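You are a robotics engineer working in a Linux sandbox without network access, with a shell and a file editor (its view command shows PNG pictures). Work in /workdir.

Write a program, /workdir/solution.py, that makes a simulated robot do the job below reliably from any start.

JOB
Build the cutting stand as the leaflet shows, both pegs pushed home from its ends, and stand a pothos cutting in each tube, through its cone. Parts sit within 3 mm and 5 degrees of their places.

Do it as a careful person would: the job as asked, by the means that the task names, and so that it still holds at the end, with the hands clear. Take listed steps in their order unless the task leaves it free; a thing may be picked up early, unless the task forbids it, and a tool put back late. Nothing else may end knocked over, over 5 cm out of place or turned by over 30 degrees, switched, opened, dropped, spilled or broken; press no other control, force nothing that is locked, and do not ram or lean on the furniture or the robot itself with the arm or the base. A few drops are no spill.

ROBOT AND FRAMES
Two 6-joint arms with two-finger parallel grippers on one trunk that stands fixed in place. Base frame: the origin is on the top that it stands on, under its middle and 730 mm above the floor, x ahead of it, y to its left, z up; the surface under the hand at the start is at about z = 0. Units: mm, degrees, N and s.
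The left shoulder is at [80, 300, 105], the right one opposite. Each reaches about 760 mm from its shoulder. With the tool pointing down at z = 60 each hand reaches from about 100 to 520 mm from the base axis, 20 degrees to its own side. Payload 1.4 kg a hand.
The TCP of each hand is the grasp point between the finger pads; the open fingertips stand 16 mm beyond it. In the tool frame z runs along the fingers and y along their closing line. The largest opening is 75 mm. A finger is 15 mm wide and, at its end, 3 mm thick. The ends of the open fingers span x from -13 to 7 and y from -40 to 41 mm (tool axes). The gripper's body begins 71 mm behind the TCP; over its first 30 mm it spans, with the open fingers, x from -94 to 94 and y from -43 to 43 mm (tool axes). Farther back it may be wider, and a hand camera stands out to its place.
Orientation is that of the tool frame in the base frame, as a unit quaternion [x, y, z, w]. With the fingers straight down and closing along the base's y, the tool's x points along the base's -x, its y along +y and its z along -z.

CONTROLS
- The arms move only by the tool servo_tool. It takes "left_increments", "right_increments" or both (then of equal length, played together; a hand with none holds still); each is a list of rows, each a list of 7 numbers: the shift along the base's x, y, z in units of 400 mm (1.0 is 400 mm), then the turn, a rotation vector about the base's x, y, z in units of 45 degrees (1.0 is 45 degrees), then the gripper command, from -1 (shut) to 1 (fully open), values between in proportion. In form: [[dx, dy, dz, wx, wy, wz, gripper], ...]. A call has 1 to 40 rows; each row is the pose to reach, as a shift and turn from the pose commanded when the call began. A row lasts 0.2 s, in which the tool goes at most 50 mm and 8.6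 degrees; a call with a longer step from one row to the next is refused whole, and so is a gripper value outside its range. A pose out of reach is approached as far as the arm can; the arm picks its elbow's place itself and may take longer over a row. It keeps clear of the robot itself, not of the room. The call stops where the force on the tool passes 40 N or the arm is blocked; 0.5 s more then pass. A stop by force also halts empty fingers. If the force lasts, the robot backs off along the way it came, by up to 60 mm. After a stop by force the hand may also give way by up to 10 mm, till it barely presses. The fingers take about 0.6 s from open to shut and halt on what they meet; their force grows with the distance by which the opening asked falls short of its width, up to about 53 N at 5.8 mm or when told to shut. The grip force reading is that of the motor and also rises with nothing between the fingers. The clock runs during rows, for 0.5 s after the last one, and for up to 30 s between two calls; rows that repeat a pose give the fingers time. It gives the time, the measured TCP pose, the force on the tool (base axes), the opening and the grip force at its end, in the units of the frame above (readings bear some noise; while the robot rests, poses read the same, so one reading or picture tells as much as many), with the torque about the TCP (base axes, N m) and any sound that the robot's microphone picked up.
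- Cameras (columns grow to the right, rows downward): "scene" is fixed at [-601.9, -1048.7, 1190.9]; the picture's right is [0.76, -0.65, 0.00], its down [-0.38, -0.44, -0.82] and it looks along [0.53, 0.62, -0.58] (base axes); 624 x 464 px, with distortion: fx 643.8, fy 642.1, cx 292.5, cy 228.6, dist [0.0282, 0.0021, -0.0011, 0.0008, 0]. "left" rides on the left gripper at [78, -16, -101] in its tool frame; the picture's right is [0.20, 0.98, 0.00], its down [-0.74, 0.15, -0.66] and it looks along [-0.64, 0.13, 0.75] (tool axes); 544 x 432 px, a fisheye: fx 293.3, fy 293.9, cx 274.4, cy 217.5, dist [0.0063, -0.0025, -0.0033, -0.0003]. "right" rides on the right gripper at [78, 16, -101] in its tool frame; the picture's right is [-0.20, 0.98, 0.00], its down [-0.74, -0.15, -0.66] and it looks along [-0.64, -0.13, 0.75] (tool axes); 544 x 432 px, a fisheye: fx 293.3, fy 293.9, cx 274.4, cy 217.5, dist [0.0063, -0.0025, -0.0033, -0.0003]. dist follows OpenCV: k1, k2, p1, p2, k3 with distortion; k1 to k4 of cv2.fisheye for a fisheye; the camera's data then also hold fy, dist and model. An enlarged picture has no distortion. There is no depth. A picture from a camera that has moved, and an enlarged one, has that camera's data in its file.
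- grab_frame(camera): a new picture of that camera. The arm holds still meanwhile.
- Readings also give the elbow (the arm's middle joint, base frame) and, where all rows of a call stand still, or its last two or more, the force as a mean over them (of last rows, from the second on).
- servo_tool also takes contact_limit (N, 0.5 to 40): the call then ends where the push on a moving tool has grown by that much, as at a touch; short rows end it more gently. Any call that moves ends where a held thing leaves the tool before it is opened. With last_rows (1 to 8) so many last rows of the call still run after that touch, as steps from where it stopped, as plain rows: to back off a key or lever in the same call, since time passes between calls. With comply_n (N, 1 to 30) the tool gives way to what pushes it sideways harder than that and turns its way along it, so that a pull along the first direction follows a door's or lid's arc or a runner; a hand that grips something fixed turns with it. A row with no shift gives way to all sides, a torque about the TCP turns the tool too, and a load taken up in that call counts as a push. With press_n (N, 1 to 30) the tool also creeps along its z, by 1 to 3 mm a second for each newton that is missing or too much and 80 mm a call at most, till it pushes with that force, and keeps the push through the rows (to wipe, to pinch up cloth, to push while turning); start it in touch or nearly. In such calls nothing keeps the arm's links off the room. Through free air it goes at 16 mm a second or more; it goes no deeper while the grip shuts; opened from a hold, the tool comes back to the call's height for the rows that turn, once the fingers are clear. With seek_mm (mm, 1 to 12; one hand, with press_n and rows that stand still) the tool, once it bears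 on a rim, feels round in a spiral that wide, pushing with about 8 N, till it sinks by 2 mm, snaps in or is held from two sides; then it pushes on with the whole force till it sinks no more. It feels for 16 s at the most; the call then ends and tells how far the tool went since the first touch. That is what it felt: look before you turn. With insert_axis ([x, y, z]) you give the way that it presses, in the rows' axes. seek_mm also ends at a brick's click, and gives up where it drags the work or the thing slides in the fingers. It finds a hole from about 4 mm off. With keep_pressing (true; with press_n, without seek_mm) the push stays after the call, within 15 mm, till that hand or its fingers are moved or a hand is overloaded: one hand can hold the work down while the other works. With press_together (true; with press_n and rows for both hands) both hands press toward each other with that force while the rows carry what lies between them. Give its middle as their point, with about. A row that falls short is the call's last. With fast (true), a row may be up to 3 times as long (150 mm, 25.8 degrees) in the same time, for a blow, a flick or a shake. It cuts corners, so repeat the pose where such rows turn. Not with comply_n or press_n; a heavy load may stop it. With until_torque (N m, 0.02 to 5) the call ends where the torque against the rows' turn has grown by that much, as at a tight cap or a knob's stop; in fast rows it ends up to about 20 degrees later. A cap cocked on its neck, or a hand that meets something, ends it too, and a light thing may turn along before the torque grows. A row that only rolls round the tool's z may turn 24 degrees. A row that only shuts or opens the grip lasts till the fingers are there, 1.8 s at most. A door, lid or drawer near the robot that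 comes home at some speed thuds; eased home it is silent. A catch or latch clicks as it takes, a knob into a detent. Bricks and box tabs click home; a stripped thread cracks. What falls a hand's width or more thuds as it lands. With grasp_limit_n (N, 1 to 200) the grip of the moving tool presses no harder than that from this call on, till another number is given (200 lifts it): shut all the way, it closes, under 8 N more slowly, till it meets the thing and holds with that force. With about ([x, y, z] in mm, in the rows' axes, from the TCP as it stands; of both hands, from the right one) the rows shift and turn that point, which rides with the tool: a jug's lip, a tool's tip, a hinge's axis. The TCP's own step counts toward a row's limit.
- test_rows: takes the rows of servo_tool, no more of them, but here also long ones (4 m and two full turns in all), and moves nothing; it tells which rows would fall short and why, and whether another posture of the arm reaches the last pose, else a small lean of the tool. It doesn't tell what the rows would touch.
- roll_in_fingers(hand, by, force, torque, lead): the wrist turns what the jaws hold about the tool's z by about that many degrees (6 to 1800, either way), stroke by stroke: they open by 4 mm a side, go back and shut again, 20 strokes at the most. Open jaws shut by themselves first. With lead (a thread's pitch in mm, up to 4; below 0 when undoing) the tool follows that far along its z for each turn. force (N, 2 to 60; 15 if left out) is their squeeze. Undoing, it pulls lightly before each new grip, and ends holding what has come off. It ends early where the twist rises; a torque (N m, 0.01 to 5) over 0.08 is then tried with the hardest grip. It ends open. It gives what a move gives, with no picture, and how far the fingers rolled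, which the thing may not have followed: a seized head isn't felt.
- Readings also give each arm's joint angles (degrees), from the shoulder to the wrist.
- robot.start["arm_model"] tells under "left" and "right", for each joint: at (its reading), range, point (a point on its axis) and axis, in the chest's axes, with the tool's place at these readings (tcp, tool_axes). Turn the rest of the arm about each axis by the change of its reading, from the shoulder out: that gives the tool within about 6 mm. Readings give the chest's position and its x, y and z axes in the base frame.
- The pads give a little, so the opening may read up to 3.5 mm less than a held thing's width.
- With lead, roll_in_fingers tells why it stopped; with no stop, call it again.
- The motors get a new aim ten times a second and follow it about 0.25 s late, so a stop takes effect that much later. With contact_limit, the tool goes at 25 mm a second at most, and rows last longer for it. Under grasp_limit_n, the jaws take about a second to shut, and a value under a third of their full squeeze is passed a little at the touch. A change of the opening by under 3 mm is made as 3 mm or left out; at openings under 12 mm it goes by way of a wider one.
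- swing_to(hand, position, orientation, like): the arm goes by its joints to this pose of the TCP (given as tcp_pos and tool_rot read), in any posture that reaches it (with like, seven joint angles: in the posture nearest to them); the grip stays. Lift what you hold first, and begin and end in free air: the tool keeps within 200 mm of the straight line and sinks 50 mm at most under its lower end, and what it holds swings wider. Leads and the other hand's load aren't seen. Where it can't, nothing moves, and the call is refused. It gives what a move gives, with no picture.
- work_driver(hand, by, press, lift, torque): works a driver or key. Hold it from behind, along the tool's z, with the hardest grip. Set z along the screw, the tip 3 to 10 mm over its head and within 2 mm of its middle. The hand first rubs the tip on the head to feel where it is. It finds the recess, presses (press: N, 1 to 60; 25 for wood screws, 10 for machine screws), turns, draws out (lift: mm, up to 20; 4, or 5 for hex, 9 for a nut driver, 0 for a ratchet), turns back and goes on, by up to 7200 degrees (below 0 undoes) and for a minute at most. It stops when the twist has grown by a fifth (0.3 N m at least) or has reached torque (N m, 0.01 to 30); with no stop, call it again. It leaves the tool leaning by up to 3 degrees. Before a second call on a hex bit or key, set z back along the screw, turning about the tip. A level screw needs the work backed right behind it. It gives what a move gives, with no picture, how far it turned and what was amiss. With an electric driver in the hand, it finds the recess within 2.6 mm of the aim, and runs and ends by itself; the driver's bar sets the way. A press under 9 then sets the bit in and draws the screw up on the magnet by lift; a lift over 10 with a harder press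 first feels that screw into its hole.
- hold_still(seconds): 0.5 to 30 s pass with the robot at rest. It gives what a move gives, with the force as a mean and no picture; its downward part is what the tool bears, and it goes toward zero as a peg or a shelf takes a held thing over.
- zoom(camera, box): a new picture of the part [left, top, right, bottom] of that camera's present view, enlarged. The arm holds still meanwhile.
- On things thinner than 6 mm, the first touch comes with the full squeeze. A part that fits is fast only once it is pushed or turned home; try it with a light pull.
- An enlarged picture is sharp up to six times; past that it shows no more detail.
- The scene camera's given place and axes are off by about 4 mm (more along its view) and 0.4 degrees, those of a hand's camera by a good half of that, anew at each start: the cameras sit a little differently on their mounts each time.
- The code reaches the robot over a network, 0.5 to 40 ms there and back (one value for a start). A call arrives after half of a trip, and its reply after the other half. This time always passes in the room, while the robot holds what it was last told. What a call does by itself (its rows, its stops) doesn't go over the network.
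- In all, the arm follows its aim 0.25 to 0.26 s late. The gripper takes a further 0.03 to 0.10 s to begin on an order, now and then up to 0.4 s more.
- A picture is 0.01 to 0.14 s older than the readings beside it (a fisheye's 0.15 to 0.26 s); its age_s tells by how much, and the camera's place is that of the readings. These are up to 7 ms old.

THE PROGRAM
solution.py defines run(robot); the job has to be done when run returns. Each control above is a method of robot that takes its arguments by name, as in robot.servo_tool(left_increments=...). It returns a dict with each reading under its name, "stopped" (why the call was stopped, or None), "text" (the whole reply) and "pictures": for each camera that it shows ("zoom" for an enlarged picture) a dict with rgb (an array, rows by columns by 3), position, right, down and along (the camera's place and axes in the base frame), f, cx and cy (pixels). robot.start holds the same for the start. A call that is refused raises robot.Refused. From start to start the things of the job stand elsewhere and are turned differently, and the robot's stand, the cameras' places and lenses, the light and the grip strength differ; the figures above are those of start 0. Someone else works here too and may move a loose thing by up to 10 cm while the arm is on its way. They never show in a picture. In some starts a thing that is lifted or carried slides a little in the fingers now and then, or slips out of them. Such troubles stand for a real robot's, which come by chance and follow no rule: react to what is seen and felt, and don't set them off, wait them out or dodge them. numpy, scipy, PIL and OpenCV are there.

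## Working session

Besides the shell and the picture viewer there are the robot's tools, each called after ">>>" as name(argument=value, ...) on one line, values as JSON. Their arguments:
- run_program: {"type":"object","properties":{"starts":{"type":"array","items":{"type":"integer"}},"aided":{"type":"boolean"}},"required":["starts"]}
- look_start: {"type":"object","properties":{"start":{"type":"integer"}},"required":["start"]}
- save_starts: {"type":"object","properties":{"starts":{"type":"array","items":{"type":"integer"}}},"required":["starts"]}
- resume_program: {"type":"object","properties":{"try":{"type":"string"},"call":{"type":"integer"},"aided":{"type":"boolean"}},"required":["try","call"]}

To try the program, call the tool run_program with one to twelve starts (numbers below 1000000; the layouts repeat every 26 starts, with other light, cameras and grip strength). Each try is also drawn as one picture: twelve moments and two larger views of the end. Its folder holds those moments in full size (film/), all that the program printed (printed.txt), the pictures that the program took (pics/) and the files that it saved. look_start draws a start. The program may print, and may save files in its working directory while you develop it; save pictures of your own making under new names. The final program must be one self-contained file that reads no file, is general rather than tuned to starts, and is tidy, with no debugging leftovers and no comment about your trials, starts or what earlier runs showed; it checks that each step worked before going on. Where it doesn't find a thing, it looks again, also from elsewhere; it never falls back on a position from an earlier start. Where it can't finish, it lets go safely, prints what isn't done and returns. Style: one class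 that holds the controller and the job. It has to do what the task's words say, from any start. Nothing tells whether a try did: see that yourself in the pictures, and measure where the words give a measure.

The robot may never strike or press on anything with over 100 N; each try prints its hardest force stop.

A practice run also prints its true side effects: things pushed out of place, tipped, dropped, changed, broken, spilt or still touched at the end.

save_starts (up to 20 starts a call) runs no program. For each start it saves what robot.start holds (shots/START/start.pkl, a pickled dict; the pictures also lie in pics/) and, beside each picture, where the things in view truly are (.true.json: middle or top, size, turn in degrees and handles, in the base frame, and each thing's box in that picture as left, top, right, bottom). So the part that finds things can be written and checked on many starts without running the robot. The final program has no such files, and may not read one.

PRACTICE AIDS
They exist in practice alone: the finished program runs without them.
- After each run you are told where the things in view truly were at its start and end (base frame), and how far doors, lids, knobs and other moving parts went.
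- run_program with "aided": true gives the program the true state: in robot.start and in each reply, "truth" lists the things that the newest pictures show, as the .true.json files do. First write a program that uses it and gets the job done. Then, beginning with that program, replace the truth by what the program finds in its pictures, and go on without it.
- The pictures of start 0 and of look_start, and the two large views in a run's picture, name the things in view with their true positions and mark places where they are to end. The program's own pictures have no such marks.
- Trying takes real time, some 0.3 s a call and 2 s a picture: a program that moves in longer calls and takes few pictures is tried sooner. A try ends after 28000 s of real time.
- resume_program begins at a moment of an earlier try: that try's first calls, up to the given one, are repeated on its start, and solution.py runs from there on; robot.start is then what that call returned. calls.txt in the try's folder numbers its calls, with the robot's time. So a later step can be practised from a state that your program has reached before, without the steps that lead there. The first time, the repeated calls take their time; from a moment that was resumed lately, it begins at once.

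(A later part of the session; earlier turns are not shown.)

```bash
cd /workdir && sed -n 520,960p core.py
```

```text
    return axes(picture['right'], picture['down'], picture['along'], picture['position'])


def lens_pixels(lens, X):
    """Where points of a camera's frame fall in its plain picture."""
    k = lens['dist']
    if lens['model'] == 'fisheye':
        angle = np.arctan2(norm(X[..., :2]), X[..., 2])
        xy = unit(X[..., :2]) * (angle * (1 + k[0] * angle ** 2 + k[1] * angle ** 4))[..., None]
    else:
        xy = X[..., :2] / np.maximum(X[..., 2:], 1)
        xy = xy * (1 + k[0] * (xy ** 2).sum(-1, keepdims=True))
    return xy * lens['f'] + (lens['cx'], lens['cy'])


def make_view(picture, C, blockers, doubt):
    image = cv2.GaussianBlur(picture['rgb'].astype(np.uint16) * 64, (0, 0), 0.8)
    return Record(image=image, f=picture['f'], C=C, centre=np.array([picture['cx'], picture['cy']]),
                  size=np.array(image.shape[1::-1]), blockers=blockers, doubt=picture['f'] * np.radians(doubt))


def tones(view):
    """How light, how warm and how green each pixel is."""
    r, g, b = cv2.split(cv2.log(view.image.astype(np.float32) / 64 + 10))
    return cv2.merge([(r + g + b) / 3, r - b, g - np.maximum(r, b)])


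def pixels(view, X):
    return X[..., :2] / np.maximum(X[..., 2:], 1e-2) * view.f + view.centre


def sample(image, uv):
    u = uv.reshape(len(uv), -1, 2).astype(np.float32)
    out = cv2.remap(image, u, None, cv2.INTER_LINEAR, borderMode=cv2.BORDER_REPLICATE)
    return out.reshape(uv.shape[:-1] + image.shape[2:])


def shows(view, points, blockers):
    uv = pixels(view, apply(inverse(view.C), points))
    return (uv > 0).all(1) & (uv < view.size).all(1) & ~hidden(view.C[:3, 3], points, view.blockers + blockers)


def outline(form, eye):
    """A shape's edges with the sides of its round walls, for an eye in the shape's frame."""
    out = [form.edges]
    for W, (z0, r0, z1, r1) in form.walls:
        x, y, z = apply(inverse(W), eye)
        cosine = (r0 + (r1 - r0) * (z - z0) / (z1 - z0)) / max(np.hypot(x, y), 1e-6)
        if abs(cosine) < 0.95:
            for a in np.arctan2(y, x) + np.arccos(cosine) * np.array([-1, 1]):
                out.append(moved_edges(line((r0 * np.cos(a), r0 * np.sin(a), z0), (r1 * np.cos(a), r1 * np.sin(a), z1)), W))
    return np.vstack(out)


def visible_edges(view, form, T, blockers=(), gap=5):
    """Points on the visible edges, their pixels and normals, and how a move of the shape shifts them."""
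    M = inverse(view.C) @ T
    edges = outline(form, inverse(M)[:3, 3])
    X = apply(M, edges[:, :3])
    uv = pixels(view, X)
    tangent = pixels(view, X + 0.1 * edges[:, 3:] @ M[:3, :3].T) - uv
    inside = (X[:, 2] > 15) & (uv > 4).all(1) & (uv < view.size - 5).all(1)
    count = np.floor(np.cumsum(7 * norm(tangent) * inside) / gap)
    i = np.flatnonzero(inside & (np.diff(count, prepend=-1) > 0))
    i = i[~hidden(view.C[:3, 3], apply(T, edges[i, :3]), moved(form.opaque, T, -0.2) + list(blockers) + view.blockers)]
    points, X, normal = edges[i, :3], X[i], unit(tangent[i])[:, ::-1] * (1, -1)
    slope = view.f / X[:, 2:] * np.c_[normal, -(normal * X[:, :2]).sum(1) / X[:, 2]] @ M[:3, :3]
    return points, uv[i], normal, np.c_[slope, np.radians(np.cross(points, slope))]


def nearest_edges(view, uv, normal, reach):
    """How far along each normal the picture has an edge, and how clear it is."""
    steps = np.arange(-reach - 2, reach + 3)
    along = normal[:, ::-1] * (1, -1)
    colour = sample(view.image, uv[:, None, None] + steps[:, None, None] * normal[:, None, None]
                    + np.array([-2, 0, 2])[:, None] * along[:, None, None]).mean(2) / 64
    slope = (colour[:, 2:] - colour[:, :-2]) / 2
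    strength = np.sqrt(slope.mean(2) ** 2 + 2 * (slope[..., 0] - slope[..., 2]) ** 2) / (colour.mean((1, 2))[:, None] + 12)
    a, b, c = strength[:, :-2], strength[:, 1:-1], strength[:, 2:]
    steps = steps[2:-2]
    merit = np.where((b >= a) & (b > c) & (b > 0.012), np.minimum(b, 0.06) ** 0.5 * np.exp(-(steps / (0.8 * reach)) ** 2), 0)
    best = np.arange(len(uv)), merit.argmax(1)
    a, b, c = a[best], b[best], c[best]
    return steps[best[1]] + 0.5 * (a - c) / np.minimum(a - 2 * b + c, -1e-9), np.where(merit[best] > 0, np.minimum(b / 0.03, 1), 0)


def best_nudge(view, form, T, blockers):
    """The shift of a picture, within the doubt about its camera's aim, at which it suits a shape best."""
    nudges = grid(span(3, 0.4), span(3, 0.4))
    u, v = np.degrees(nudges * view.doubt / view.f).T
    poses = view.C @ turn('y', u) @ turn('x', -v) @ inverse(view.C) @ T
    return nudges[(match(view, form, T, poses, 3, blockers) - 0.006 * norm(nudges) ** 2).argmax()] * view.doubt


def fit(views, form, T, expected, spread, blockers=(), reaches=(9, 6, 4, 3, 2, 2)):
    """Moves a shape from T until its edges lie on those of the pictures; spread holds it near the expected pose.

    Of several pictures, each may be nudged by as much as its camera's aim is in doubt.
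    """
    result, doubts = Record(T=T, share=0.0, count=0, information=np.zeros((6, 6))), [view.doubt * (len(views) > 1) for view in views]
    nudges = np.array([best_nudge(view, form, T, blockers) if doubt else (0, 0) for view, doubt in zip(views, doubts)])
    spread = np.r_[spread, np.repeat(doubts, 2) + 0.001]
    for reach in reaches:
        rows = []
        for view, nudge, own in zip(views, nudges, np.eye(len(views))):
            _, uv, normal, J = visible_edges(view, form, T, blockers)
            if len(uv):
                rows.append(np.c_[J, np.kron(own, normal), np.transpose(nearest_edges(view, uv + nudge, normal, reach))])
        if not rows:
            return result
        rows = np.vstack(rows)
        J, offset, clear = rows[:, :-2], rows[:, -2], rows[:, -1]
        strayed, step = np.r_[untwist(inverse(expected) @ T), nudges.ravel()], np.zeros(len(spread))
        prior = np.diag(max(1, len(rows) / len(views) / 12) / spread ** 2)
        for scale in (0.6, 0.36, 0.24, 0.18):
            weight = clear / (1 + ((offset - J @ step) / max(scale * reach, 0.4)) ** 2) ** 2
            information = J.T @ (J * weight[:, None])
            step = np.linalg.solve(information + prior, J.T @ (weight * offset) - prior @ strayed)
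        T, nudges = T @ twist(step[:6]), nudges + step[6:].reshape(-1, 2)
    good = (abs(offset - J @ step) < 1) & (clear > 0)
    return Record(T=T, share=good.mean(), count=int(good.sum()), information=information[:6, :6])


def edge_maps(view, tolerance):
    """For each of eight directions, how well an edge of that direction shows near each pixel."""
    light, warmth, _ = cv2.split(cv2.GaussianBlur(tones(view), (0, 0), 0.7))
    channels = [light, 2 * warmth]
    slopes = [(cv2.Sobel(c, -1, 1, 0) / 8, cv2.Sobel(c, -1, 0, 1) / 8) for c in channels]
    size = 2 * int(tolerance / 2) + 1
    maps = []
    for a in np.arange(8) * np.pi / 8:
        c, s = float(np.cos(a)), float(np.sin(a))
        m = cv2.magnitude(*[x * c + y * s for x, y in slopes]) - 1.5 * cv2.magnitude(*[y * c - x * s for x, y in slopes])
        m = cv2.GaussianBlur(cv2.dilate(np.clip((m - 0.005) / 0.03, 0, 1), np.ones((size, size))), (0, 0), tolerance / 2)
        maps.append(m - 0.7 * cv2.blur(m, (8 * size + 1, 8 * size + 1)))
    return np.array(maps)


def match(view, form, T, poses, tolerance, blockers=()):
    """How well the edges of a shape, as seen at T, suit the picture at each of the poses."""
    points, _, normal, _ = visible_edges(view, form, T, blockers)
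    if not len(points):
        return np.zeros(len(poses))
    pick = slice(None, None, len(points) // 120 + 1)
    direction = np.round(np.arctan2(normal[pick, 1], normal[pick, 0]) / np.pi * 8).astype(int) % 8
    uv = np.round(pixels(view, apply(inverse(view.C) @ poses, points[pick]))).astype(int)
    inside = (uv >= 0).all(2) & (uv < view.size).all(2)
    uv = np.clip(uv, 0, view.size - 1)
    return (edge_maps(view, tolerance)[direction, uv[..., 1], uv[..., 0]] * inside).mean(1)


def best_fit(views, form, expected, poses, scores, spread, blockers=()):
    """Fits a shape from the expected pose and from the best few others, one of which has to suit clearly better to be taken."""
    best, scores = fit(views, form, expected, expected, spread, blockers), scores.copy()
    marks, bar = corners(form.solids)[::3], best.share + 0.06
    scores[norm(apply(poses, marks) - apply(best.T, marks)).max(1) < 2] = -9
    for _ in range(3):
        if best.share > 0.85:
            break
        T = poses[scores.argmax()]
        found = fit(views, form, T, T @ twist(untwist(inverse(T) @ expected).clip(np.negative(spread), spread)), spread, blockers)
        if found.share > bar:
            best, bar = found, found.share
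        scores[norm(apply(poses, marks) - apply(T, marks)).max(1) < 4] = -9
    return best


def locate(views, form, T, doubt, spread, blockers=()):
    """Finds a shape that may be shifted and turned on its level by about doubt mm."""
    body = corners(moved(form.solids, T))
    middle = flat(*(body.min(0) + body.max(0))[:2] / 2, yaw_of(T))
    reach, step = norm(body[:, :2] - middle[:2, 3]).max(), max(doubt / 7, 0.5)
    limit = min(np.degrees(doubt / reach), 12, spread[5] ** 2) * (len(form.yaws) > 1 or abs(T[2, 2]) < 0.9)
    turns = span(limit, np.degrees(1.5 * step / reach))
    poses = middle @ flat(*grid(span(doubt, step), span(doubt, step), turns).T) @ inverse(middle) @ T
    scores = sum((match(v, form, T, poses, max(3, step * v.f / norm(v.C[:3, 3] - T[:3, 3])), blockers) for v in views), np.zeros(len(poses)))
    return best_fit(views, form, T, poses, scores, spread, blockers)


def locate_along(views, form, T, way, lean, blockers):
    """Finds a shape that is at T or has stopped short of it by up to the way; if short, it may lean in the mouth of its hole."""
    options = grid(np.arange(0, norm(way) + 1, 1.4), span(lean, 1.5), span(lean, 1.5))
    gap, x, y = options[(options[:, 0] > 5) | (norm(options[:, 1:]) == 0)].T
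    mouth = shift(*T[:3, 3] + 0.9 * way)
    poses = mouth @ turn('x', x) @ turn('y', y) @ inverse(mouth) @ shift(*np.outer(unit(way), gap)) @ T
    return best_fit(views, form, T, poses, sum(match(v, form, T, poses, 4, blockers) for v in views), SEATED, blockers)


def locate_held(view, form, tool, grip, doubt, spread, blockers):
    """Finds a shape that may have slid and turned between the fingers by about doubt mm; gives its pose in the tool frame."""
    pads = turn('y', np.degrees(np.arctan2(grip[0, 2], grip[2, 2])))
    held, T, step = joined([(form, inverse(pads) @ grip)]), tool @ pads, doubt / 7
    x, z, angle, cant = grid(span(doubt, step), span(doubt, step), span(doubt, step * 1.4), span(spread[3], 1.4)).T
    poses = T @ shift(x, 0, z) @ turn('y', angle) @ turn('x', cant)
    found = best_fit([view], held, T, poses, match(view, held, T, poses, max(3, step * view.f / 150), blockers), spread, blockers)
    found.T = inverse(tool) @ found.T @ inverse(pads) @ grip
    found.share *= min(found.count / 40, 1)
    return found


def warmth(views, form, T, blockers):
    """How warm the colour is where the views would show a shape."""
    points = apply(T, balls(form.solids, 5)[:, :3])
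    values = np.concatenate([sample(tones(v), pixels(v, apply(inverse(v.C), points)))[shows(v, points, blockers), 1] for v in views])
    return np.median(values) if len(values) else 0.0


# ---------------------------------------------------------------- maps
# A map shows a level plane from above, put together from many views; rows run along x, columns along y.

TABLE = (np.array([0, -960]), np.array([800, 880]))
CELL = 2.0


def onto_plane(view, image, z, region):
    scale = image.shape[1] / view.size[0]
    centre = (view.centre + 0.5) * scale - 0.5
    M = inverse(view.C) @ shift(*region[0], z)
    H = np.array([[view.f * scale, 0, centre[0]], [0, view.f * scale, centre[1]], [0, 0, 1]]) @ (M[:3, [1, 0, 3]] * (CELL, CELL, 1))
    size = ((region[1] - region[0]) / CELL).astype(int)
    return cv2.warpPerspective(image, H, (size[1], size[0]), flags=cv2.INTER_LINEAR | cv2.WARP_INVERSE_MAP)


def coarse_rays(view):
    """The lines of sight through every eighth pixel, and the shape of their picture."""
    rows, columns = view.size[::-1] // 8
    uv = (grid(np.arange(rows), np.arange(columns))[:, ::-1] + 0.5) * view.size[0] / columns
    return unit(np.c_[(uv - view.centre) / view.f, np.ones(len(uv))] @ view.C[:3, :3].T), (rows, columns)


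def trust(view, z, blockers):
    """A small picture of how well each part of a view shows the plane."""
    eye, (rays, size) = view.C[:3, 3], coarse_rays(view)
    steep = np.maximum(-rays[:, 2], 1e-3)
    length = (eye[2] - z) / steep
    weight = steep / (1 + (length / view.f / 1.2) ** 3) * (steep > 0.2) * ~hidden(eye, eye + rays * length[:, None], view.blockers + blockers)
    return cv2.erode(weight.reshape(size).astype(np.float32), np.ones((3, 3)), borderType=cv2.BORDER_CONSTANT, borderValue=0)


def overhead(views, z, region, blockers):
    """The mean tones on a plane, its edges as vectors of twice their angle, and how well it was seen."""
    total, weights = 0, 1e-4
    for view in views:
        weight = onto_plane(view, trust(view, z, blockers), z, region)
        tone = onto_plane(view, tones(view), z, region)
        gx, gy = (cv2.Sobel(tone[..., :2], -1, *order) / 8 for order in ((0, 1), (1, 0)))
        xx, yy, xy = (product[..., 0] + product[..., 1] for product in (gx * gx, gy * gy, gx * gy))
        power = xx + yy + 0.025 ** 2
        total = total + weight[..., None] * cv2.merge([*cv2.split(tone), (xx - yy) / power, 2 * xy / power])
        weights = weights + weight
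    total /= weights[..., None]
    total[weights < 2e-3, :3] = np.median(total[weights >= 2e-3, :3], 0) if (weights >= 2e-3).any() else 0
    return total


def from_above(form, rest):
    """A shape that has fallen over, reduced to its outline at half its height."""
    solids, offsets = moved(form.solids, rest), span(120, 1)
    level = apply(rest, form.edges[:, :3])[:, 2].max() / 2
    inside = np.min([distance(s, grid(offsets, offsets, (level,))) for s in solids], 0).reshape(len(offsets), -1) < 0.5
    contour = max(cv2.findContours(inside.T.astype(np.uint8), cv2.RETR_EXTERNAL, cv2.CHAIN_APPROX_NONE)[0], key=len)
    points = cv2.approxPolyDP(contour, 1.2, True)[:, 0] + offsets[0]
    return shape([loop([(*p, level) for p in points], 0)], solids, level=level, tint=form.tint, yaws=np.arange(0, 360, 8))


def spot(views, form, region, count, blockers, base=0.0):
    """The likeliest poses of a shape that stands at the height base, each with its score."""
    chart = overhead(views, base + form.level, region, blockers)
    reach = norm(corners(form.solids)[:, :2]).max()
    step = CELL * (2 if reach > 60 else 1)
    chart = cv2.resize(chart, None, fx=CELL / step, fy=CELL / step, interpolation=cv2.INTER_AREA)
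    offsets = span(reach + 14, step)
    cells = grid(offsets, offsets, (form.level - 1,))
    rim = form.edges[(abs(form.edges[:, 2] - form.level) < 1.5) & (abs(form.edges[:, 5]) < 0.1)]
    scores, yaws = np.zeros(chart.shape[:2], np.float32), np.zeros(chart.shape[:2])
    for yaw in form.yaws:
        index = np.round((apply(turn('z', yaw), rim[:, :3])[:, :2] - offsets[0]) / step).astype(int)
        kernel = np.zeros((len(offsets),) * 2, complex)
        np.add.at(kernel, tuple(index.T), -np.exp(2j * np.radians(yaw)) * (rim[:, 3] + 1j * rim[:, 4]) ** 2 / len(rim))
        score = cv2.filter2D(chart[..., 3], -1, kernel.real) + cv2.filter2D(chart[..., 4], -1, kernel.imag)
        if form.tint:
            depth = np.min([distance(s, cells) for s in moved(form.solids, turn('z', yaw))], 0).reshape(kernel.shape)
            inner, outer = depth < 0, (depth > 3) & (depth < 14)
            contrast = cv2.filter2D(chart[..., :3] @ np.float32(form.tint), -1, inner / inner.sum() - outer / outer.sum())
            score = (score + 0.1) * np.clip(contrast / np.dot(form.tint, form.tint), 0, 1.2)
        yaws[score > scores] = yaw
        scores = np.maximum(scores, score)
    places = grid(*[np.arange(n) for n in scores.shape]) * step + region[0] + (step - CELL) / 2
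    scores, found = scores.ravel(), []
    for _ in range(count):
        i = scores.argmax()
        found.append((flat(*places[i], yaws.flat[i]) @ shift(z=base), scores[i]))
        scores[norm(places - places[i]) < min(1.5 * reach, 50)] = 0
    return found


# ---------------------------------------------------------------- cuttings

# Marks on a cutting that look green, with their weights; those below zero lie just beside it.
CUTTING_MARKS = np.vstack([
    grid((0,), (0,), np.linspace(2, STEM, 16), (1,)), [(0, 8, 171, 1), (0, 0, -5, -1), (0, 0, -10, -0.5), (0, -3, 174, -0.5)],
    np.c_[apply(LEAF, grid((-14, 0, 14), (0,), (8, 17, 26, 35))), np.full(12, 0.5)],
    np.c_[apply(LEAF, [(0, 0, 52)]), 1]])


def green_maps(views, blockers, printed):
    """For each view, how green its pixels are and how far they see. Printed things, and the room beyond the table, have green of their own."""
    out = []
    for view in views:
        eye, (rays, size) = view.C[:3, 3], coarse_rays(view)
        depth = 1000 * free_share(eye, eye + 1000 * rays, view.blockers + blockers)
        if printed is not None:
            depth[hidden(eye, eye + 1000 * rays, printed) | (eye[2] + 1000 * rays[:, 2] > 0)] = 0
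        depth = cv2.resize(cv2.erode(depth.reshape(size).astype(np.float32), np.ones((3, 3))), tuple(view.size), interpolation=cv2.INTER_NEAREST)
        out.append(cv2.merge([np.clip(10 * tones(view)[..., 2] - 0.4, 0, 1) * (depth > 0), depth]))
    return out


def softened(chart, blur, grow=3):
    return cv2.merge([cv2.GaussianBlur(cv2.dilate(chart[..., 0], np.ones((grow, grow))), (0, 0), blur), chart[..., 1]])


def green_marks(views, maps, poses):
    """For each mark of a cutting at each of the poses: how much green the views show there, and how many of them see it."""
    points, green, count = apply(poses, CUTTING_MARKS[:, :3]), 0, 0
    for view, chart in zip(views, maps):
        X = apply(inverse(view.C), points)
        found = cv2.remap(chart, pixels(view, X).astype(np.float32), None, cv2.INTER_LINEAR)
        seen = found[..., 1] > norm(X)
        green, count = green + found[..., 0] * seen, count + seen
    return green, count


def greenness(views, maps, poses):
    """How well a cutting at each of the poses suits the views."""
    green, count = green_marks(views, maps, poses)
    return (green + 0.1) / (count + 0.3) @ CUTTING_MARKS[:, 3] / CUTTING_MARKS[:, 3].clip(0).sum()


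def green_share(views, maps, T):
    """The share of a cutting's marks in sight that look green; less if few are in sight."""
    green, count = green_marks(views, [softened(m, 0.3) for m in maps], T[None])
    weight = CUTTING_MARKS[:, 3].clip(0)
    return float(green[0] @ weight / max(count[0] @ weight, 4))


def fit_cutting(views, maps, T, pivot, spread, rng, lying=False):
    """Shifts a cutting and turns it about a pivot, by about the spread, to where it suits the views best."""
    doubt = max(spread[:3])
    mean, scatter, cutting = np.zeros(6), np.diag(np.array(spread, float)) ** 2, inverse(pivot) @ T
    for blur in (doubt, doubt / 2, 1.0):
        soft = [softened(m, blur * v.f / norm(v.C[:3, 3] - T[:3, 3]), 1) for v, m in zip(views, maps)]
        for _ in range(7):
            steps = rng.multivariate_normal(mean, scatter, 300)
            poses = pivot @ twist(steps) @ cutting
            lowest = apply(poses, CUTTING_OUTLINE)[..., 2].min(1)
            scores = greenness(views, soft, poses) - 0.002 * norm(steps / spread) ** 2 * (not lying)
            best = steps[np.argsort(scores + lying * (0.01 * lowest.clip(max=0) - 0.001 * lowest.clip(0, 25)))[-30:]]
            mean, scatter = best.mean(0), 0.4 * scatter + 0.8 * np.cov(best.T)
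    T = pivot @ twist(mean) @ cutting
    return T, greenness(views, [softened(m, 0.3) for m in maps], T[None])[0]


def fit_lying_cutting(views, maps, T, doubt, rng):
    T, score = fit_cutting(views, maps, T, T @ shift(z=STEM / 2), doubt * np.array([1, 1, 1, 0.6, 0.6, 3]), rng, True)
    return shift(z=max(2.7 - apply(T, CUTTING_OUTLINE[:2])[:, 2].min(), 0)) @ T, score


def fit_standing_cutting(views, maps, seat, rng):
    """Finds a cutting that leans in its cone, or has stopped short on its way in."""
    n, neck = 6000, shift(z=92)
    lean = twist(np.c_[rng.normal(0, 3, (n, 2)), rng.exponential(60, n) * (rng.random(n) < 0.3), rng.normal(0, 5, (n, 2)), np.zeros(n)])
    poses = seat @ neck @ lean @ turn('z', rng.uniform(0, 360, n)) @ inverse(neck)
    order = np.argsort(-greenness(views, [softened(m, 5) for m in maps], poses))[:3]
    return max((fit_cutting(views, maps, T, T @ neck, np.array([3, 3, 6, 3, 3, 15]), rng) for T in poses[order]), key=lambda result: result[1])


def stem_guesses(view, chart):
    """Poses for a cutting along each thin green line of a view."""
    size = int(11 * view.f / (1.3 * view.C[2, 3])) | 1
    mask = (chart[..., 0] > 0.5).astype(np.uint8)
    leaves = cv2.dilate(cv2.morphologyEx(mask, cv2.MORPH_OPEN, np.ones((size, size))), np.ones((size, size)))
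    lines = cv2.HoughLinesP(mask & ~leaves, 1, np.pi / 360, 4 * size, minLineLength=5 * size, maxLineGap=2 * size)
    kept, heights = [], grid((3, 12, 25, 45, 60, 80, 100), (3, 12, 24, 40, 55))
    for ends in sorted([] if lines is None else lines.reshape(-1, 2, 2), key=lambda e: -norm(e[1] - e[0])):
        if all(abs(np.linalg.det([unit(k[1] - k[0]), ends.mean(0) - k[0]])) > size for k in kept):
            kept.append(ends)
    out = []
    for ends in kept + [k[::-1] for k in kept]:
        rays = np.c_[(ends - view.centre) / view.f, (1, 1)] @ view.C[:3, :3].T
        points = view.C[:3, 3] + rays * ((heights - view.C[2, 3]) / rays[:, 2])[..., None]
        way = unit(points[:, 1] - points[:, 0])
        along = turn('z', np.degrees(np.arctan2(way[:, 1], way[:, 0]))) @ turn('y', np.degrees(np.arccos(way[:, 2])))
        poses = np.vstack([shift(*points[:, 0].T) @ along, shift(*points[:, 1].T) @ along @ shift(z=-STEM)])
        poses = (poses[:, None] @ turn('z', np.arange(0, 360, 30))).reshape(-1, 4, 4)
        out.append(poses[apply(poses, CUTTING_OUTLINE)[..., 2].min(1) > -12])
    return out


def spot_cuttings(views, maps, region, count, standing, rng):
    """The likeliest poses of cuttings that lie about or have one of the standing poses, each with its score."""
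    soft = [softened(m, 2) for m in maps]
    guesses = standing + [poses for v, m in zip(views, maps) for poses in stem_guesses(v, m)]
    guesses = [poses[greenness(views, soft, poses).argmax()] for poses in guesses]
    guesses = np.array([T for T in guesses if ((T[:2, 3] > region[0] - 80) & (T[:2, 3] < region[1] + 80)).all()])
    found = []
    for _ in range(count if len(guesses) else 0):
        order = np.argsort(-greenness(views, soft, guesses))[:3]
        found.append(max((fit_lying_cutting(views, maps, guesses[i], 4, rng) for i in order), key=lambda result: result[1]))
        for view, *charts in zip(views, maps, soft):
            erase_cutting(view, charts, found[-1][0])
    return found


def erase_cutting(view, charts, T):
    """Takes the green of a cutting that is accounted for out of a view's maps."""
    X = apply(inverse(view.C) @ T, CUTTING_OUTLINE)
    if (X[:, 2] > 30).all():
        uv, mask = pixels(view, X).astype(np.int32), np.zeros(view.size[::-1], np.uint8)
        cv2.fillPoly(mask, [uv[2:]], 1)
        cv2.polylines(mask, [uv], False, 1, int(11 * view.f / X[:, 2].mean()) + 1)
        for chart in charts:
            chart[..., 0] *= 1 - mask


class Builder:
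    def __init__(self, robot):
        self.robot = robot
        self.reply = robot.start
        self.rng = np.random.default_rng(0)
        self.lenses = robot.start['pictures']
        self.arms = {}
        for hand, side in SIDE.items():
            arm = self.arms[hand] = Record(
                nominal=shift(60, 300 * side), errors=ERROR_MEAN.copy(), spring=np.zeros(6), bearing=np.zeros(6), play=0.0,
                opening=FULL_OPENING, asked=FULL_OPENING, held=None, grip=None, move=None, read=None)
            arm.foot = arm.nominal
            arm.read = self.read_joints(hand)
            arm.mount = inverse(frames(arm.nominal, arm.read)[-1]) @ camera_pose(self.lenses[hand])
        self.scene_pose = camera_pose(self.lenses['scene'])
        self.things, self.serial, self.board = [], 0, None
```

```bash
cd /workdir && sed -n 960,1400p core.py
```

```text
        self.things, self.serial, self.board = [], 0, None
        self.room, self.searching = POLE + moved(WALL, shift(x=705)), False
        self.tabletop = grid((60,), (-330, 330))

    # ------------------------------------------------------------ where the arms are

    def read_joints(self, hand):
        """The motors' angles, sharpened by the finer reading of the TCP."""
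        q, side, foot = self.reply[hand + '_joint angles'], -SIDE[hand], self.arms[hand].nominal
        a = np.array([side * q[0], q[1], q[3], q[4], side * (q[5] - 90), side * q[6]])
        places = frames(foot, a + 0.01 * np.eye(7, 6, -1))[-1][:, :3, 3]
        J = (places[1:] - places[0]).T / 0.01
        return a + np.linalg.solve(J.T @ J + 2 * np.eye(6), J.T @ (self.reply[hand + '_tcp_pos'] - places[0]))

    def joints(self, hand):
        """The true angles of the links."""
        arm = self.arms[hand]
        return arm.read + joint_errors(arm.errors, arm.read, self.payload(hand)) + np.eye(6)[0] * arm.play * arm.errors[PLAY]

    def payload(self, hand):
        held = self.arms[hand].held
        return WEIGHTS.get(held.kind, 0.0) if held else 0.0

    def tool(self, hand, a=None):
        return frames(self.arms[hand].foot, self.joints(hand) if a is None else a)[-1]

    def camera(self, hand, a=None):
        arm = self.arms[hand]
        return self.tool(hand, a) @ arm.mount @ twist(arm.errors[MOUNT])

    def solve(self, hand, T):
        return joints_for(self.arms[hand].foot, T)

    def slack(self, hand, a):
        """Degrees left to the nearest joint limit or to the stretched arm; negative beyond reach."""
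        a = a - self.arms[hand].errors[ZEROS]
        return np.nan_to_num(np.minimum(np.minimum(a - LOW, HIGH - a).min(-1), (a[..., 2] - 22) / 2), nan=-99)

    def arm_solids(self, hand, camera=True, a=None, opening=None):
        links = frames(self.arms[hand].foot, self.joints(hand) if a is None else a)
        bodies = LINKS + [hand_solids(hand, opening or self.arms[hand].opening, camera)]
        return [s for body, T in zip(bodies, links) for s in moved(body, T)]

    # ------------------------------------------------------------ where the things are

    def add(self, kind, T, host=None):
        self.serial += 1
        self.things.append(Record(serial=self.serial, kind=kind, T=T, host=host, seat=None, views=None, lost=False, moves=0, mishaps=0))
        return self.things[-1]

    def put(self, thing, T):
        """Notes a new pose for a thing and for all that sits in it."""
        for other in self.things:
            if other.host is thing:
                other.T = T @ inverse(thing.T) @ other.T
        thing.T = T

    def solids(self, things):
        return [s for t in things for s in moved(SHAPES[t.kind].solids, t.T)]

    def known(self, *without):
        return [t for t in self.things if not t.lost and t not in without]

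    def blockers(self, *without):
        return [s for t in self.known(*without) for s in moved(SHAPES[t.kind].opaque, t.T, -0.6)]

    def other_arm(self, hand, parked_if_free):
        other = OTHER[hand]
        return self.arm_solids(other, a=parked(other) if parked_if_free and not self.arms[other].held else None)

    def obstacles(self, hand, without=(), other_parked=False):
        things = [t for t in self.things if t is not self.arms[hand].held and t not in without]
        unseen = LOW_THINGS * self.searching + TALL_THINGS * bool(self.missing('leaflet') or self.missing('carton'))
        return self.room + unseen + self.solids(things) + moved(self.other_arm(hand, other_parked), np.eye(4), 8)

    # ------------------------------------------------------------ keeping clear

    def clearance(self, *arguments, **options):
        return self.gaps(*arguments, **options).min(1)

    def gaps(self, hand, a, obstacles, opening=None, load=None, floor=0.0, far=40.0):
        """For each posture, the gaps between the arm with its load and each obstacle; the last one is to the table and itself."""
        if len(a) > 300:
            return np.concatenate([self.gaps(hand, half, obstacles, opening, load, floor, far) for half in np.array_split(a, 2)])
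        out = np.full((len(a), len(obstacles) + 1), float(far))
        if not len(a):
            return out
        arm = self.arms[hand]
        links = frames(arm.foot, a)
        tip = hand_balls(hand, arm.opening if opening is None else opening)
        tip = tip if load is None else np.vstack([tip, load])
        bodies = LINK_BALLS[1:] + [tip]
        points = np.concatenate([apply(T, b[:, :3]) for T, b in zip(links[1:], bodies)], 1)
        radii = np.concatenate([b[:, 3] for b in bodies])
        gaps = np.minimum(points[..., 2] - radii - floor, far)
        for T, link in zip(links[:3], LINKS):
            local = apply(inverse(T) @ links[-1], tip[:, :3]).reshape(-1, 3)
            gap = np.min([distance(s, local) for s in link], 0).reshape(len(a), -1) - tip[:, 3] - 6
            gap[:, (tip[:, 2] < -90) & (tip[:, 0] < 0) & (link is LINKS[2])] = far
            gaps[:, -len(tip):] = np.minimum(gaps[:, -len(tip):], gap)
        out[:, -1] = gaps.min(1)
        points, radii = points.reshape(-1, 3), np.tile(radii, len(a))
        x, y, z = np.ascontiguousarray(points.T)
        reach = radii + far
        for s, column in zip(obstacles, out.T):
            (cx, cy, cz), (ex, ey, ez) = s.T[:3, 3], abs(s.T[:3, :3]) @ s.half
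            i = np.flatnonzero(abs(y - cy) < ey + reach)
            i = i[(abs(z[i] - cz) < ez + reach[i]) & (abs(x[i] - cx) < ex + reach[i])]
            if len(i):
                np.minimum.at(column, i // gaps.shape[1], distance(s, points[i]) - radii[i])
        return out

    def load(self, hand):
        arm = self.arms[hand]
        return balls(moved(SHAPES[arm.held.kind].solids, arm.grip), 9) if arm.held else None

    def travel_of(self, hand, a):
        """The length of each step of a chain of postures, at the part of the hand that goes farthest."""
        marks = apply(self.tool(hand, a), [(0, 0, 16), (90, 0, -105), (-95, 0, -170)])
        return norm(np.diff(marks, axis=0)).max(1)

    def between(self, hand, a, b, step=14):
        length = self.travel_of(hand, np.linspace(a, b, 6)).sum()
        return np.linspace(a, b, int(length / step) + 2)

    def rising(self, hand, a, height):
        """Postures that take the TCP straight up, the hand leaning outward only as far as the joints ask."""
        T, out, lean = self.tool(hand, a), [a], 0.0
        sideways = turn('z', a[0])
        for z in np.arange(10, height + 9.9, 10):
            leans = lean + np.arange(0, 9)
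            poses = shift(*T[:3, 3]) @ shift(z=z) @ sideways @ turn('y', -leans) @ inverse(sideways) @ shift(*-T[:3, 3]) @ T
            options = self.solve(hand, poses)
            fine = np.flatnonzero(self.slack(hand, options) >= min(5, self.slack(hand, a) - 0.5))
            if not len(fine):
                break
            lean = leans[fine[0]]
            out.append(options[fine[0]])
        return np.array(out)

    def escaping(self, hand, a, obstacles, load):
        """Postures that take the hand, step by step, to where it has the most room, and then up."""
        out, steps = [a], shift(*10 * unit(grid((-1, 0, 1), (-1, 0, 1), (1, 0.1))).T)
        for _ in range(10):
            options = self.solve(hand, steps @ self.tool(hand, out[-1]))
            options = options[self.slack(hand, options) >= min(2, self.slack(hand, a))]
            gaps = self.clearance(hand, options, obstacles, load=load)
            if not len(options) or gaps.max() > 35:
                break
            out.append(options[gaps.argmax()])
        return np.array(out[:-1] + list(self.rising(hand, out[-1], 80)))

    def find_way(self, hand, goal):
        """A chain of postures to the goal, clear of everything known, and its gaps; None if there is no way."""
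        start, obstacles, load = self.joints(hand), self.obstacles(hand), self.load(hand)
        ends = self.gaps(hand, np.array([start, goal]), obstacles, load=load)
        if ends[1].min() < -3:
            return None
        ends = np.minimum(ends, np.maximum(ends.min(1, keepdims=True), 4)) - 2
        ups = [self.rising(hand, a, 160) for a in (start, goal)]

        def drawn_in(a, share):
            return a + share * (np.array([a[0], -15, 68, 68, 0, a[5]]) - a)

        def routes():
            yield [start, goal]
            for i, j in ((0, 5), (5, 0), (5, 5), (10, 10), (16, 16)):
                yield [*ups[0][:i + 1:2], *ups[1][:j + 1:2][::-1]]
            for s, t in ((0.3, 0.3), (0.6, 0.6), (1, 0.4), (0.4, 1), (1, 1)):
                yield [start, drawn_in(start, s), drawn_in(goal, t), goal]
            outs = [self.escaping(hand, a, obstacles, load) for a in (start, goal)]
            yield from ([*first, *last[::-1]] for first in (ups[0][:9], outs[0]) for last in (ups[1][:9], outs[1]))
            for _ in range(50):
                first, last = (up[:self.rng.integers(1, 18):2] if self.rng.random() < 0.5 else out for up, out in zip(ups, outs))
                vias = [drawn_in(a, self.rng.uniform(0.1, 1)) + self.rng.normal(size=6) * (12, 10, 10, 15, 20, 30) for a in (first[-1], last[-1])]
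                yield [*first, *np.clip(vias, LOW + (8, 8, 35, 8, 8, 8), HIGH - 8), *last[::-1]]

        for margin, slope in ((30, 0.25), (14, 0.06)):
            for route in routes():
                a = np.vstack([start] + [self.between(hand, p, q)[1:] for p, q in zip(route, route[1:])])
                gone = np.r_[0, np.cumsum(self.travel_of(hand, a))][:, None]
                need = np.minimum(margin, np.minimum(ends[0] + slope * gone, ends[1] + slope * (gone[-1] - gone)))
                if (self.gaps(hand, a[1::4], obstacles, load=load) >= need[1::4]).all():
                    gaps = self.gaps(hand, a, obstacles, load=load)
                    if (gaps >= need).all():
                        return a[1:], gaps[1:].min(1)
        return None

    # ------------------------------------------------------------ moving

    def bearing(self, hand, a):
        """How far the aims have to lead the motors to bear the held thing."""
        out = np.zeros(np.shape(a))
        out[..., 1:5] = GIVE[1:5] * (gravity_torques(a) - gravity_torques(a, self.payload(hand)))
        return out

    def command(self, hand, aims, **options):
        """Sends aims, given as motor angles, one a row; arm.spring is how far the last aim leads the motors besides the bearing."""
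        arm = self.arms[hand]
        chain, halts = np.clip(aims + self.bearing(hand, aims), LOW + 0.3, HIGH - 0.3), 0
        while len(chain):
            start = arm.read + arm.spring + arm.bearing
            chain = in_short_steps(np.vstack([start, chain]))
            start, poses = frames(arm.nominal, start)[-1], frames(arm.nominal, chain[:40])[-1]
            turns = untwist(poses @ inverse(start))[:, 3:]
            count = 1 + np.cumprod(norm(np.diff(turns, axis=0)) < 8.5).sum()
            rows = np.c_[(poses - start)[:, :3, 3] / 400, turns / 45, np.full(len(poses), 2 * arm.asked / FULL_OPENING - 1)]
            due = self.reply['time_s'] + 0.2 * count
            self.take_reply(self.robot.servo_tool(**{hand + '_increments': rows[:count].tolist()}, **options))
            stopped, lag = self.reply['stopped'], abs(chain[:count] - arm.read).max(1)
            halted = bool(stopped) or self.reply['time_s'] < due or lag[-1] > 25
            halts += halted
            arm.bearing = self.bearing(hand, arm.read) * (not halted)
            arm.spring = (chain[count - 1] - arm.read - arm.bearing) * (not halted)
            if arm.held and not self.holds(arm.move):
                self.lose(hand)
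            if stopped and 'left the tool' not in stopped or halts > 4:
                raise RuntimeError(f'the {hand} arm was stopped: {stopped or "it falls short of its aims"}')
            chain = chain[lag.argmin() + 1 if halted else count:] if arm.held or not stopped else ()

    def lose(self, hand):
        """Notes that a thing has left the hand, and where it is likely to have landed."""
        arm = self.arms[hand]
        thing, arm.held = arm.held, None
        below = [T for T in (arm.move.take.stations[0], arm.move.leave.stations[0] @ arm.move.turn) if norm((T - thing.T)[:2, 3]) < 20]
        thing.T, thing.lost = below[0] if below else shift(z=-corners(self.solids([thing]))[:, 2].min()) @ thing.T, True
        thing.host = self.host_of(thing)
        self.set_fingers(hand, arm.move.part.opening)
        raise RuntimeError(f'the {thing.kind} slipped out of the {hand} hand')

    def take_reply(self, reply):
        self.reply = reply
        for hand, arm in self.arms.items():
            before, arm.read = arm.read, self.read_joints(hand)
            arm.spring = arm.spring + before - arm.read
            arm.play = np.clip(arm.play - (arm.read[0] - before[0]) / arm.errors[PLAY], -1, 1)
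            arm.opening = reply[hand + '_grip_width']
            if arm.held:
                arm.held.T = self.tool(hand) @ arm.grip

    def motor_angles(self, hand, a):
        return a - joint_errors(self.arms[hand].errors, a, self.payload(hand))

    def follow(self, hand, postures, speed):
        """Goes through a chain of postures, easing in and out, with the aims ahead by the friction."""
        arm = self.arms[hand]
        postures = np.vstack([self.joints(hand), postures])
        turns = norm(untwist(inverse(self.tool(hand, postures[:-1])) @ self.tool(hand, postures[1:]))[:, 3:])
        clock = np.r_[0, np.cumsum(np.maximum(self.travel_of(hand, postures) / speed, turns / 26) + 1e-6)]
        count = int(clock[-1] / 0.2) + 3
        pace = np.minimum(np.minimum(np.arange(1, count + 1), np.arange(count, 0, -1)), 3)
        times = np.r_[0, np.cumsum(pace)] / pace.sum() * clock[-1]
        a = self.motor_angles(hand, np.array([np.interp(times, clock, column) for column in postures.T]).T)
        lead, aims = np.clip(arm.spring, -FRICTION, FRICTION), []
        for last, now in zip(a, a[1:]):
            lead = np.clip(lead + 3 * (now - last), -0.8 * FRICTION, 0.8 * FRICTION)
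            aims.append(now + lead)
        self.command(hand, np.array(aims))

    def go(self, hand, goal):
        """Goes to a posture, slowly where the way is narrow."""
        way = self.find_way(hand, goal) or self.back_off(hand) and self.find_way(hand, goal)
        if way:
            self.follow(hand, way[0], np.clip(5 * way[1], 45, 190))
        return bool(way)

    def back_off(self, hand):
        """Takes a hand out of a tight spot, if it is in one and can gain room."""
        obstacles, load = self.obstacles(hand), self.load(hand)
        a = self.escaping(hand, self.joints(hand), obstacles, load)
        gaps = self.clearance(hand, a, obstacles, load=load)
        last = gaps[:np.cumprod(gaps >= min(gaps[0] - 2, 5)).sum()].argmax()
        gains = gaps[0] < 12 and gaps[last] > gaps[0] + 5
        if gains:
            self.follow(hand, a[1:last + 1], 40)
        return gains

    def go_to(self, hand, T):
        if not (self.park(OTHER[hand]) and self.go(hand, self.reach(hand, T))):
            raise RuntimeError(f'the {hand} arm finds no free way')

    def reach(self, hand, poses):
        a = self.solve(hand, poses)
        if np.isnan(a).any():
            raise RuntimeError(f'the {hand} arm cannot reach that far')
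        return a

    def glide(self, hand, T, speed=35):
        """Takes the tool to a pose on the straight way."""
        here = self.tool(hand)
        step = untwist(inverse(here) @ T)
        shares = np.linspace(0, 1, int(max(norm(step[:3]) / 4, norm(step[3:]) / 2)) + 2)[1:, None]
        self.follow(hand, self.reach(hand, here @ twist(shares * step)), speed)

    def wiggle(self, hand, postures, strengths=GENTLE):
        """Goes through postures, one a row, with a shake that overcomes the friction of the joints and of a tight fit."""
        shake = (strengths * (-1) ** np.arange(len(strengths)))[:, None] * SHAKE
        self.command(hand, self.motor_angles(hand, postures) + shake)
        self.arms[hand].play = 0.0

    def pressing(self, hand, poses, point, force):
        """The postures to aim at, so that the tool stays at these poses while a point of it presses with a force."""
        a = self.reach(hand, poses)
        levers = np.stack([apply(self.tool(hand, a + d), point) - apply(poses, point) for d in 0.01 * np.eye(6)], -2) / np.radians(10)
        return a + GIVE * (levers * np.asarray(force)[..., None, :]).sum(-1)

    def settle(self, hand, T, tolerance=1.2, points=((0, 0, 0),), tries=3):
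        """Shakes the joints free of their friction, in free air, until these points of the tool are where the pose puts them."""
        arm = self.arms[hand]
        for _ in range(tries):
            self.wiggle(hand, self.reach(hand, T), FADING)
            arm.spring *= np.interp(abs(arm.spring), (0.2, 0.8), (0.65, 0.15))
            if norm(apply(self.tool(hand), points) - apply(T, points)).max() < tolerance:
                return True
        return False

    def set_fingers(self, hand, opening, **options):
        arm = self.arms[hand]
        arm.asked = opening
        self.command(hand, np.tile(arm.read + arm.spring, (4, 1)), **options)

    def park(self, hand):
        """Takes a free hand out of the way."""
        return bool(self.arms[hand].held) or abs(self.joints(hand) - parked(hand)).max() < 4 or self.go(hand, parked(hand))

    def begin_search(self):
        """Lifts both hands, as far as there is a free way up, and from now on keeps them above anything that may stand on the table."""
        self.searching, top = False, 200 if self.board else 270
        for hand in SIDE:
            start, obstacles, ways = self.joints(hand), self.obstacles(hand, [t for t in self.things if t.lost]), []
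            for a in ([start], self.escaping(hand, start, obstacles, None)) if self.tool(hand)[2, 3] < top - 10 else ():
                a = np.vstack([a, self.rising(hand, a[-1], top - self.tool(hand, a[-1])[2, 3])[1:]])
                gaps = self.gaps(hand, a, obstacles)
                ways.append(a[:np.cumprod((gaps >= np.minimum(gaps[0] - 2, 5)).all(1)).sum()])
            a = max(ways, key=lambda a: min(self.tool(hand, a[-1])[2, 3], top - 20), default=[start])
            if len(a) > 1:
                self.follow(hand, a[1:], 80)
        self.searching = True

    # ------------------------------------------------------------ looking

    def look(self, camera, points=None, pad=10, frame=None):
        """An enlarged picture that holds the points."""
        lens = self.lenses[camera]
        size = np.array(lens['rgb'].shape[1::-1])
        C = self.scene_pose if camera == 'scene' else self.camera(camera)
        if frame is None:
            uv = lens_pixels(lens, apply(inverse(C), points))
            low, high = np.clip(uv.min(0) - pad, 0, size - 60), np.clip(uv.max(0) + pad, 60, size)
            grow = np.maximum(130 - (high - low), 0) / 2
            frame = np.r_[np.maximum(low - grow, 0), np.minimum(high + grow, size)]
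        reply = self.robot.zoom(camera=camera, box=[int(v) for v in frame])
        blockers = [s for hand in SIDE for s in moved(self.arm_solids(hand, hand != camera), np.eye(4), 1 if hand == camera else 5)]
        return make_view(reply['pictures']['zoom'], C, blockers + POLE, 0 if points is None else 0.2)

    def in_sight(self, hand, a, points, blockers=(), frame=(15, 15, 529, 417)):
        """For each posture, which of the points the hand's camera would see."""
        arm = self.arms[hand]
        tool, C = self.tool(hand, a), self.camera(hand, a)
        uv = lens_pixels(self.lenses[hand], apply(inverse(C), points))
        seen = (uv > frame[:2]).all(-1) & (uv < frame[2:]).all(-1)
        local = apply(inverse(tool), points).reshape(-1, 3)
        seen &= ~hidden(arm.mount[:3, 3], local, hand_solids(hand, arm.opening, False)).reshape(seen.shape)
        links = frames(arm.foot, a)
        for k in np.flatnonzero(seen.any(1)) if blockers else ():
            body = moved(LINKS[0], links[0][k]) + moved(LINKS[1][:1], links[1][k])
            seen[k, seen[k]] = ~hidden(C[k, :3, 3], points[seen[k]], body + blockers)
        return seen

    def tour(self, hand, postures):
        """Goes to each of the postures in turn, the nearest first, and rests there."""
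        if postures:
            self.park(OTHER[hand])
        while postures:
            here = self.joints(hand)
            if self.go(hand, postures.pop(int(np.argmin([abs(a - here).max() for a in postures])))):
                self.take_reply(self.robot.hold_still(seconds=0.5))
                yield

    def scan(self, region, count, views):
        """So many more views that each spot of a region has been seen from above, and several times."""
        spots = grid(np.arange(max(region[0][0], 60), min(region[1][0], 730), 45),
                     np.arange(max(region[0][1], -820), min(region[1][1], 830), 45), (0, 100.0))
        for solid in self.solids([t for t in self.known() if t is self.board]):
            spots[distance(solid, spots) <= 0, 2] = 26

        def quality(C):
            sight = spots - C[..., None, :3, 3]
            return np.clip(-1.4 * unit(sight)[..., 2] - 0.2, 0, 1) * np.clip(450 / norm(sight), 0, 1)

        blockers, options, worth = POLE + self.blockers(), [], []
        for hand in SIDE:
            a = self.rng.uniform((-110, -45, 40, 20, -80, -140), (110, 50, 150, 130, 80, 140), (4000, 6)).clip(LOW + 5, HIGH - 5)
            a = a[(self.tool(hand, a)[:, 2, 3] > 150) & (self.camera(hand, a)[:, 2, 2] < -0.5)][:700]
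            a = a[self.clearance(hand, a, self.obstacles(hand, other_parked=True)) > 30]
            options += [(hand, posture) for posture in a]
            worth.append(self.in_sight(hand, a, spots, blockers, WIDE) * quality(self.camera(hand, a)))
        worth, chosen = np.vstack(worth), []
        seen = sum((shows(v, spots, blockers) * quality(v.C) for v in views), np.zeros(len(spots)))
        for _ in range(count):
            chosen.append((worth @ 0.15 ** seen).argmax())
            seen += worth[chosen[-1]]
            worth[chosen[-1]] = 0
        return [self.look(hand, frame=WIDE) for hand in SIDE
                for _ in self.tour(hand, [options[i][1] for i in chosen if options[i][0] == hand])]

    def viewpoints(self, hand, points, count, blockers, steep):
        """Postures from which the hand's camera sees the points from close by and from different sides, and what the worst one costs."""
        arm, middle, n = self.arms[hand], points.mean(0), 12000
        uniform = self.rng.uniform
        eye = shift(*middle) @ turn('z', uniform(0, 360, n)) @ turn('y', uniform(0, 90, n)) @ shift(z=uniform(170, 430, n))
        C = eye @ turn('x', 180) @ turn('z', uniform(0, 360, n)) @ turn('x', uniform(-32, -5, n)) @ turn('y', uniform(-28, 28, n))
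        a = self.solve(hand, C @ inverse(arm.mount @ twist(arm.errors[MOUNT])))
        sight = C[:, :3, 3] - middle
        cost = norm(sight) / 100 + abs(np.degrees(np.arcsin(unit(sight)[:, 2])) - steep) / 15 + abs(a - self.joints(hand)).max(1) / 100
        i = np.flatnonzero((self.slack(hand, a) > 4) & (self.tool(hand, a)[:, 2, 3] > 70 + 70 * self.searching))
        i = i[np.argsort(cost[i])[:1200]]
        i = i[self.clearance(hand, a[i], self.obstacles(hand, other_parked=True)) > 30][:300]
        if len(i) < count:
            return list(a[i]), 99 - len(i)
        cost, chosen = cost[i] + 6 * (1 - self.in_sight(hand, a[i], points, blockers + POLE + self.other_arm(hand, True)).mean(1)), []
        for _ in range(count):
            worst = cost.min()
            chosen.append(i[cost.argmin()])
            cost = cost + 1.5 / (0.05 + norm(unit(sight[i]) - unit(sight[chosen[-1]]))) ** 1.5
        return list(a[chosen]), worst

    def close_views(self, points, count, blockers, steep=50):
        """Close views of the points, by the free hand that sees them best."""
        plans = {hand: self.viewpoints(hand, points, count, blockers, steep) for hand in SIDE if not self.arms[hand].held}
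        hand = min(plans, key=lambda hand: plans[hand][1])
        return [self.look(hand, points) for _ in self.tour(hand, plans[hand][0])]

    # ------------------------------------------------------------ calibration

    def board_in_camera(self, hand, errors, read, play, board):
        arm = self.arms[hand]
        a = read + joint_errors(errors, read) + np.eye(6)[0] * play[..., None] * errors[PLAY]
        return inverse(frames(arm.nominal @ twist(errors[FOOT]), a)[-1] @ arm.mount @ twist(errors[MOUNT])) @ board

    def calibration_postures(self, hand, board, count):
```

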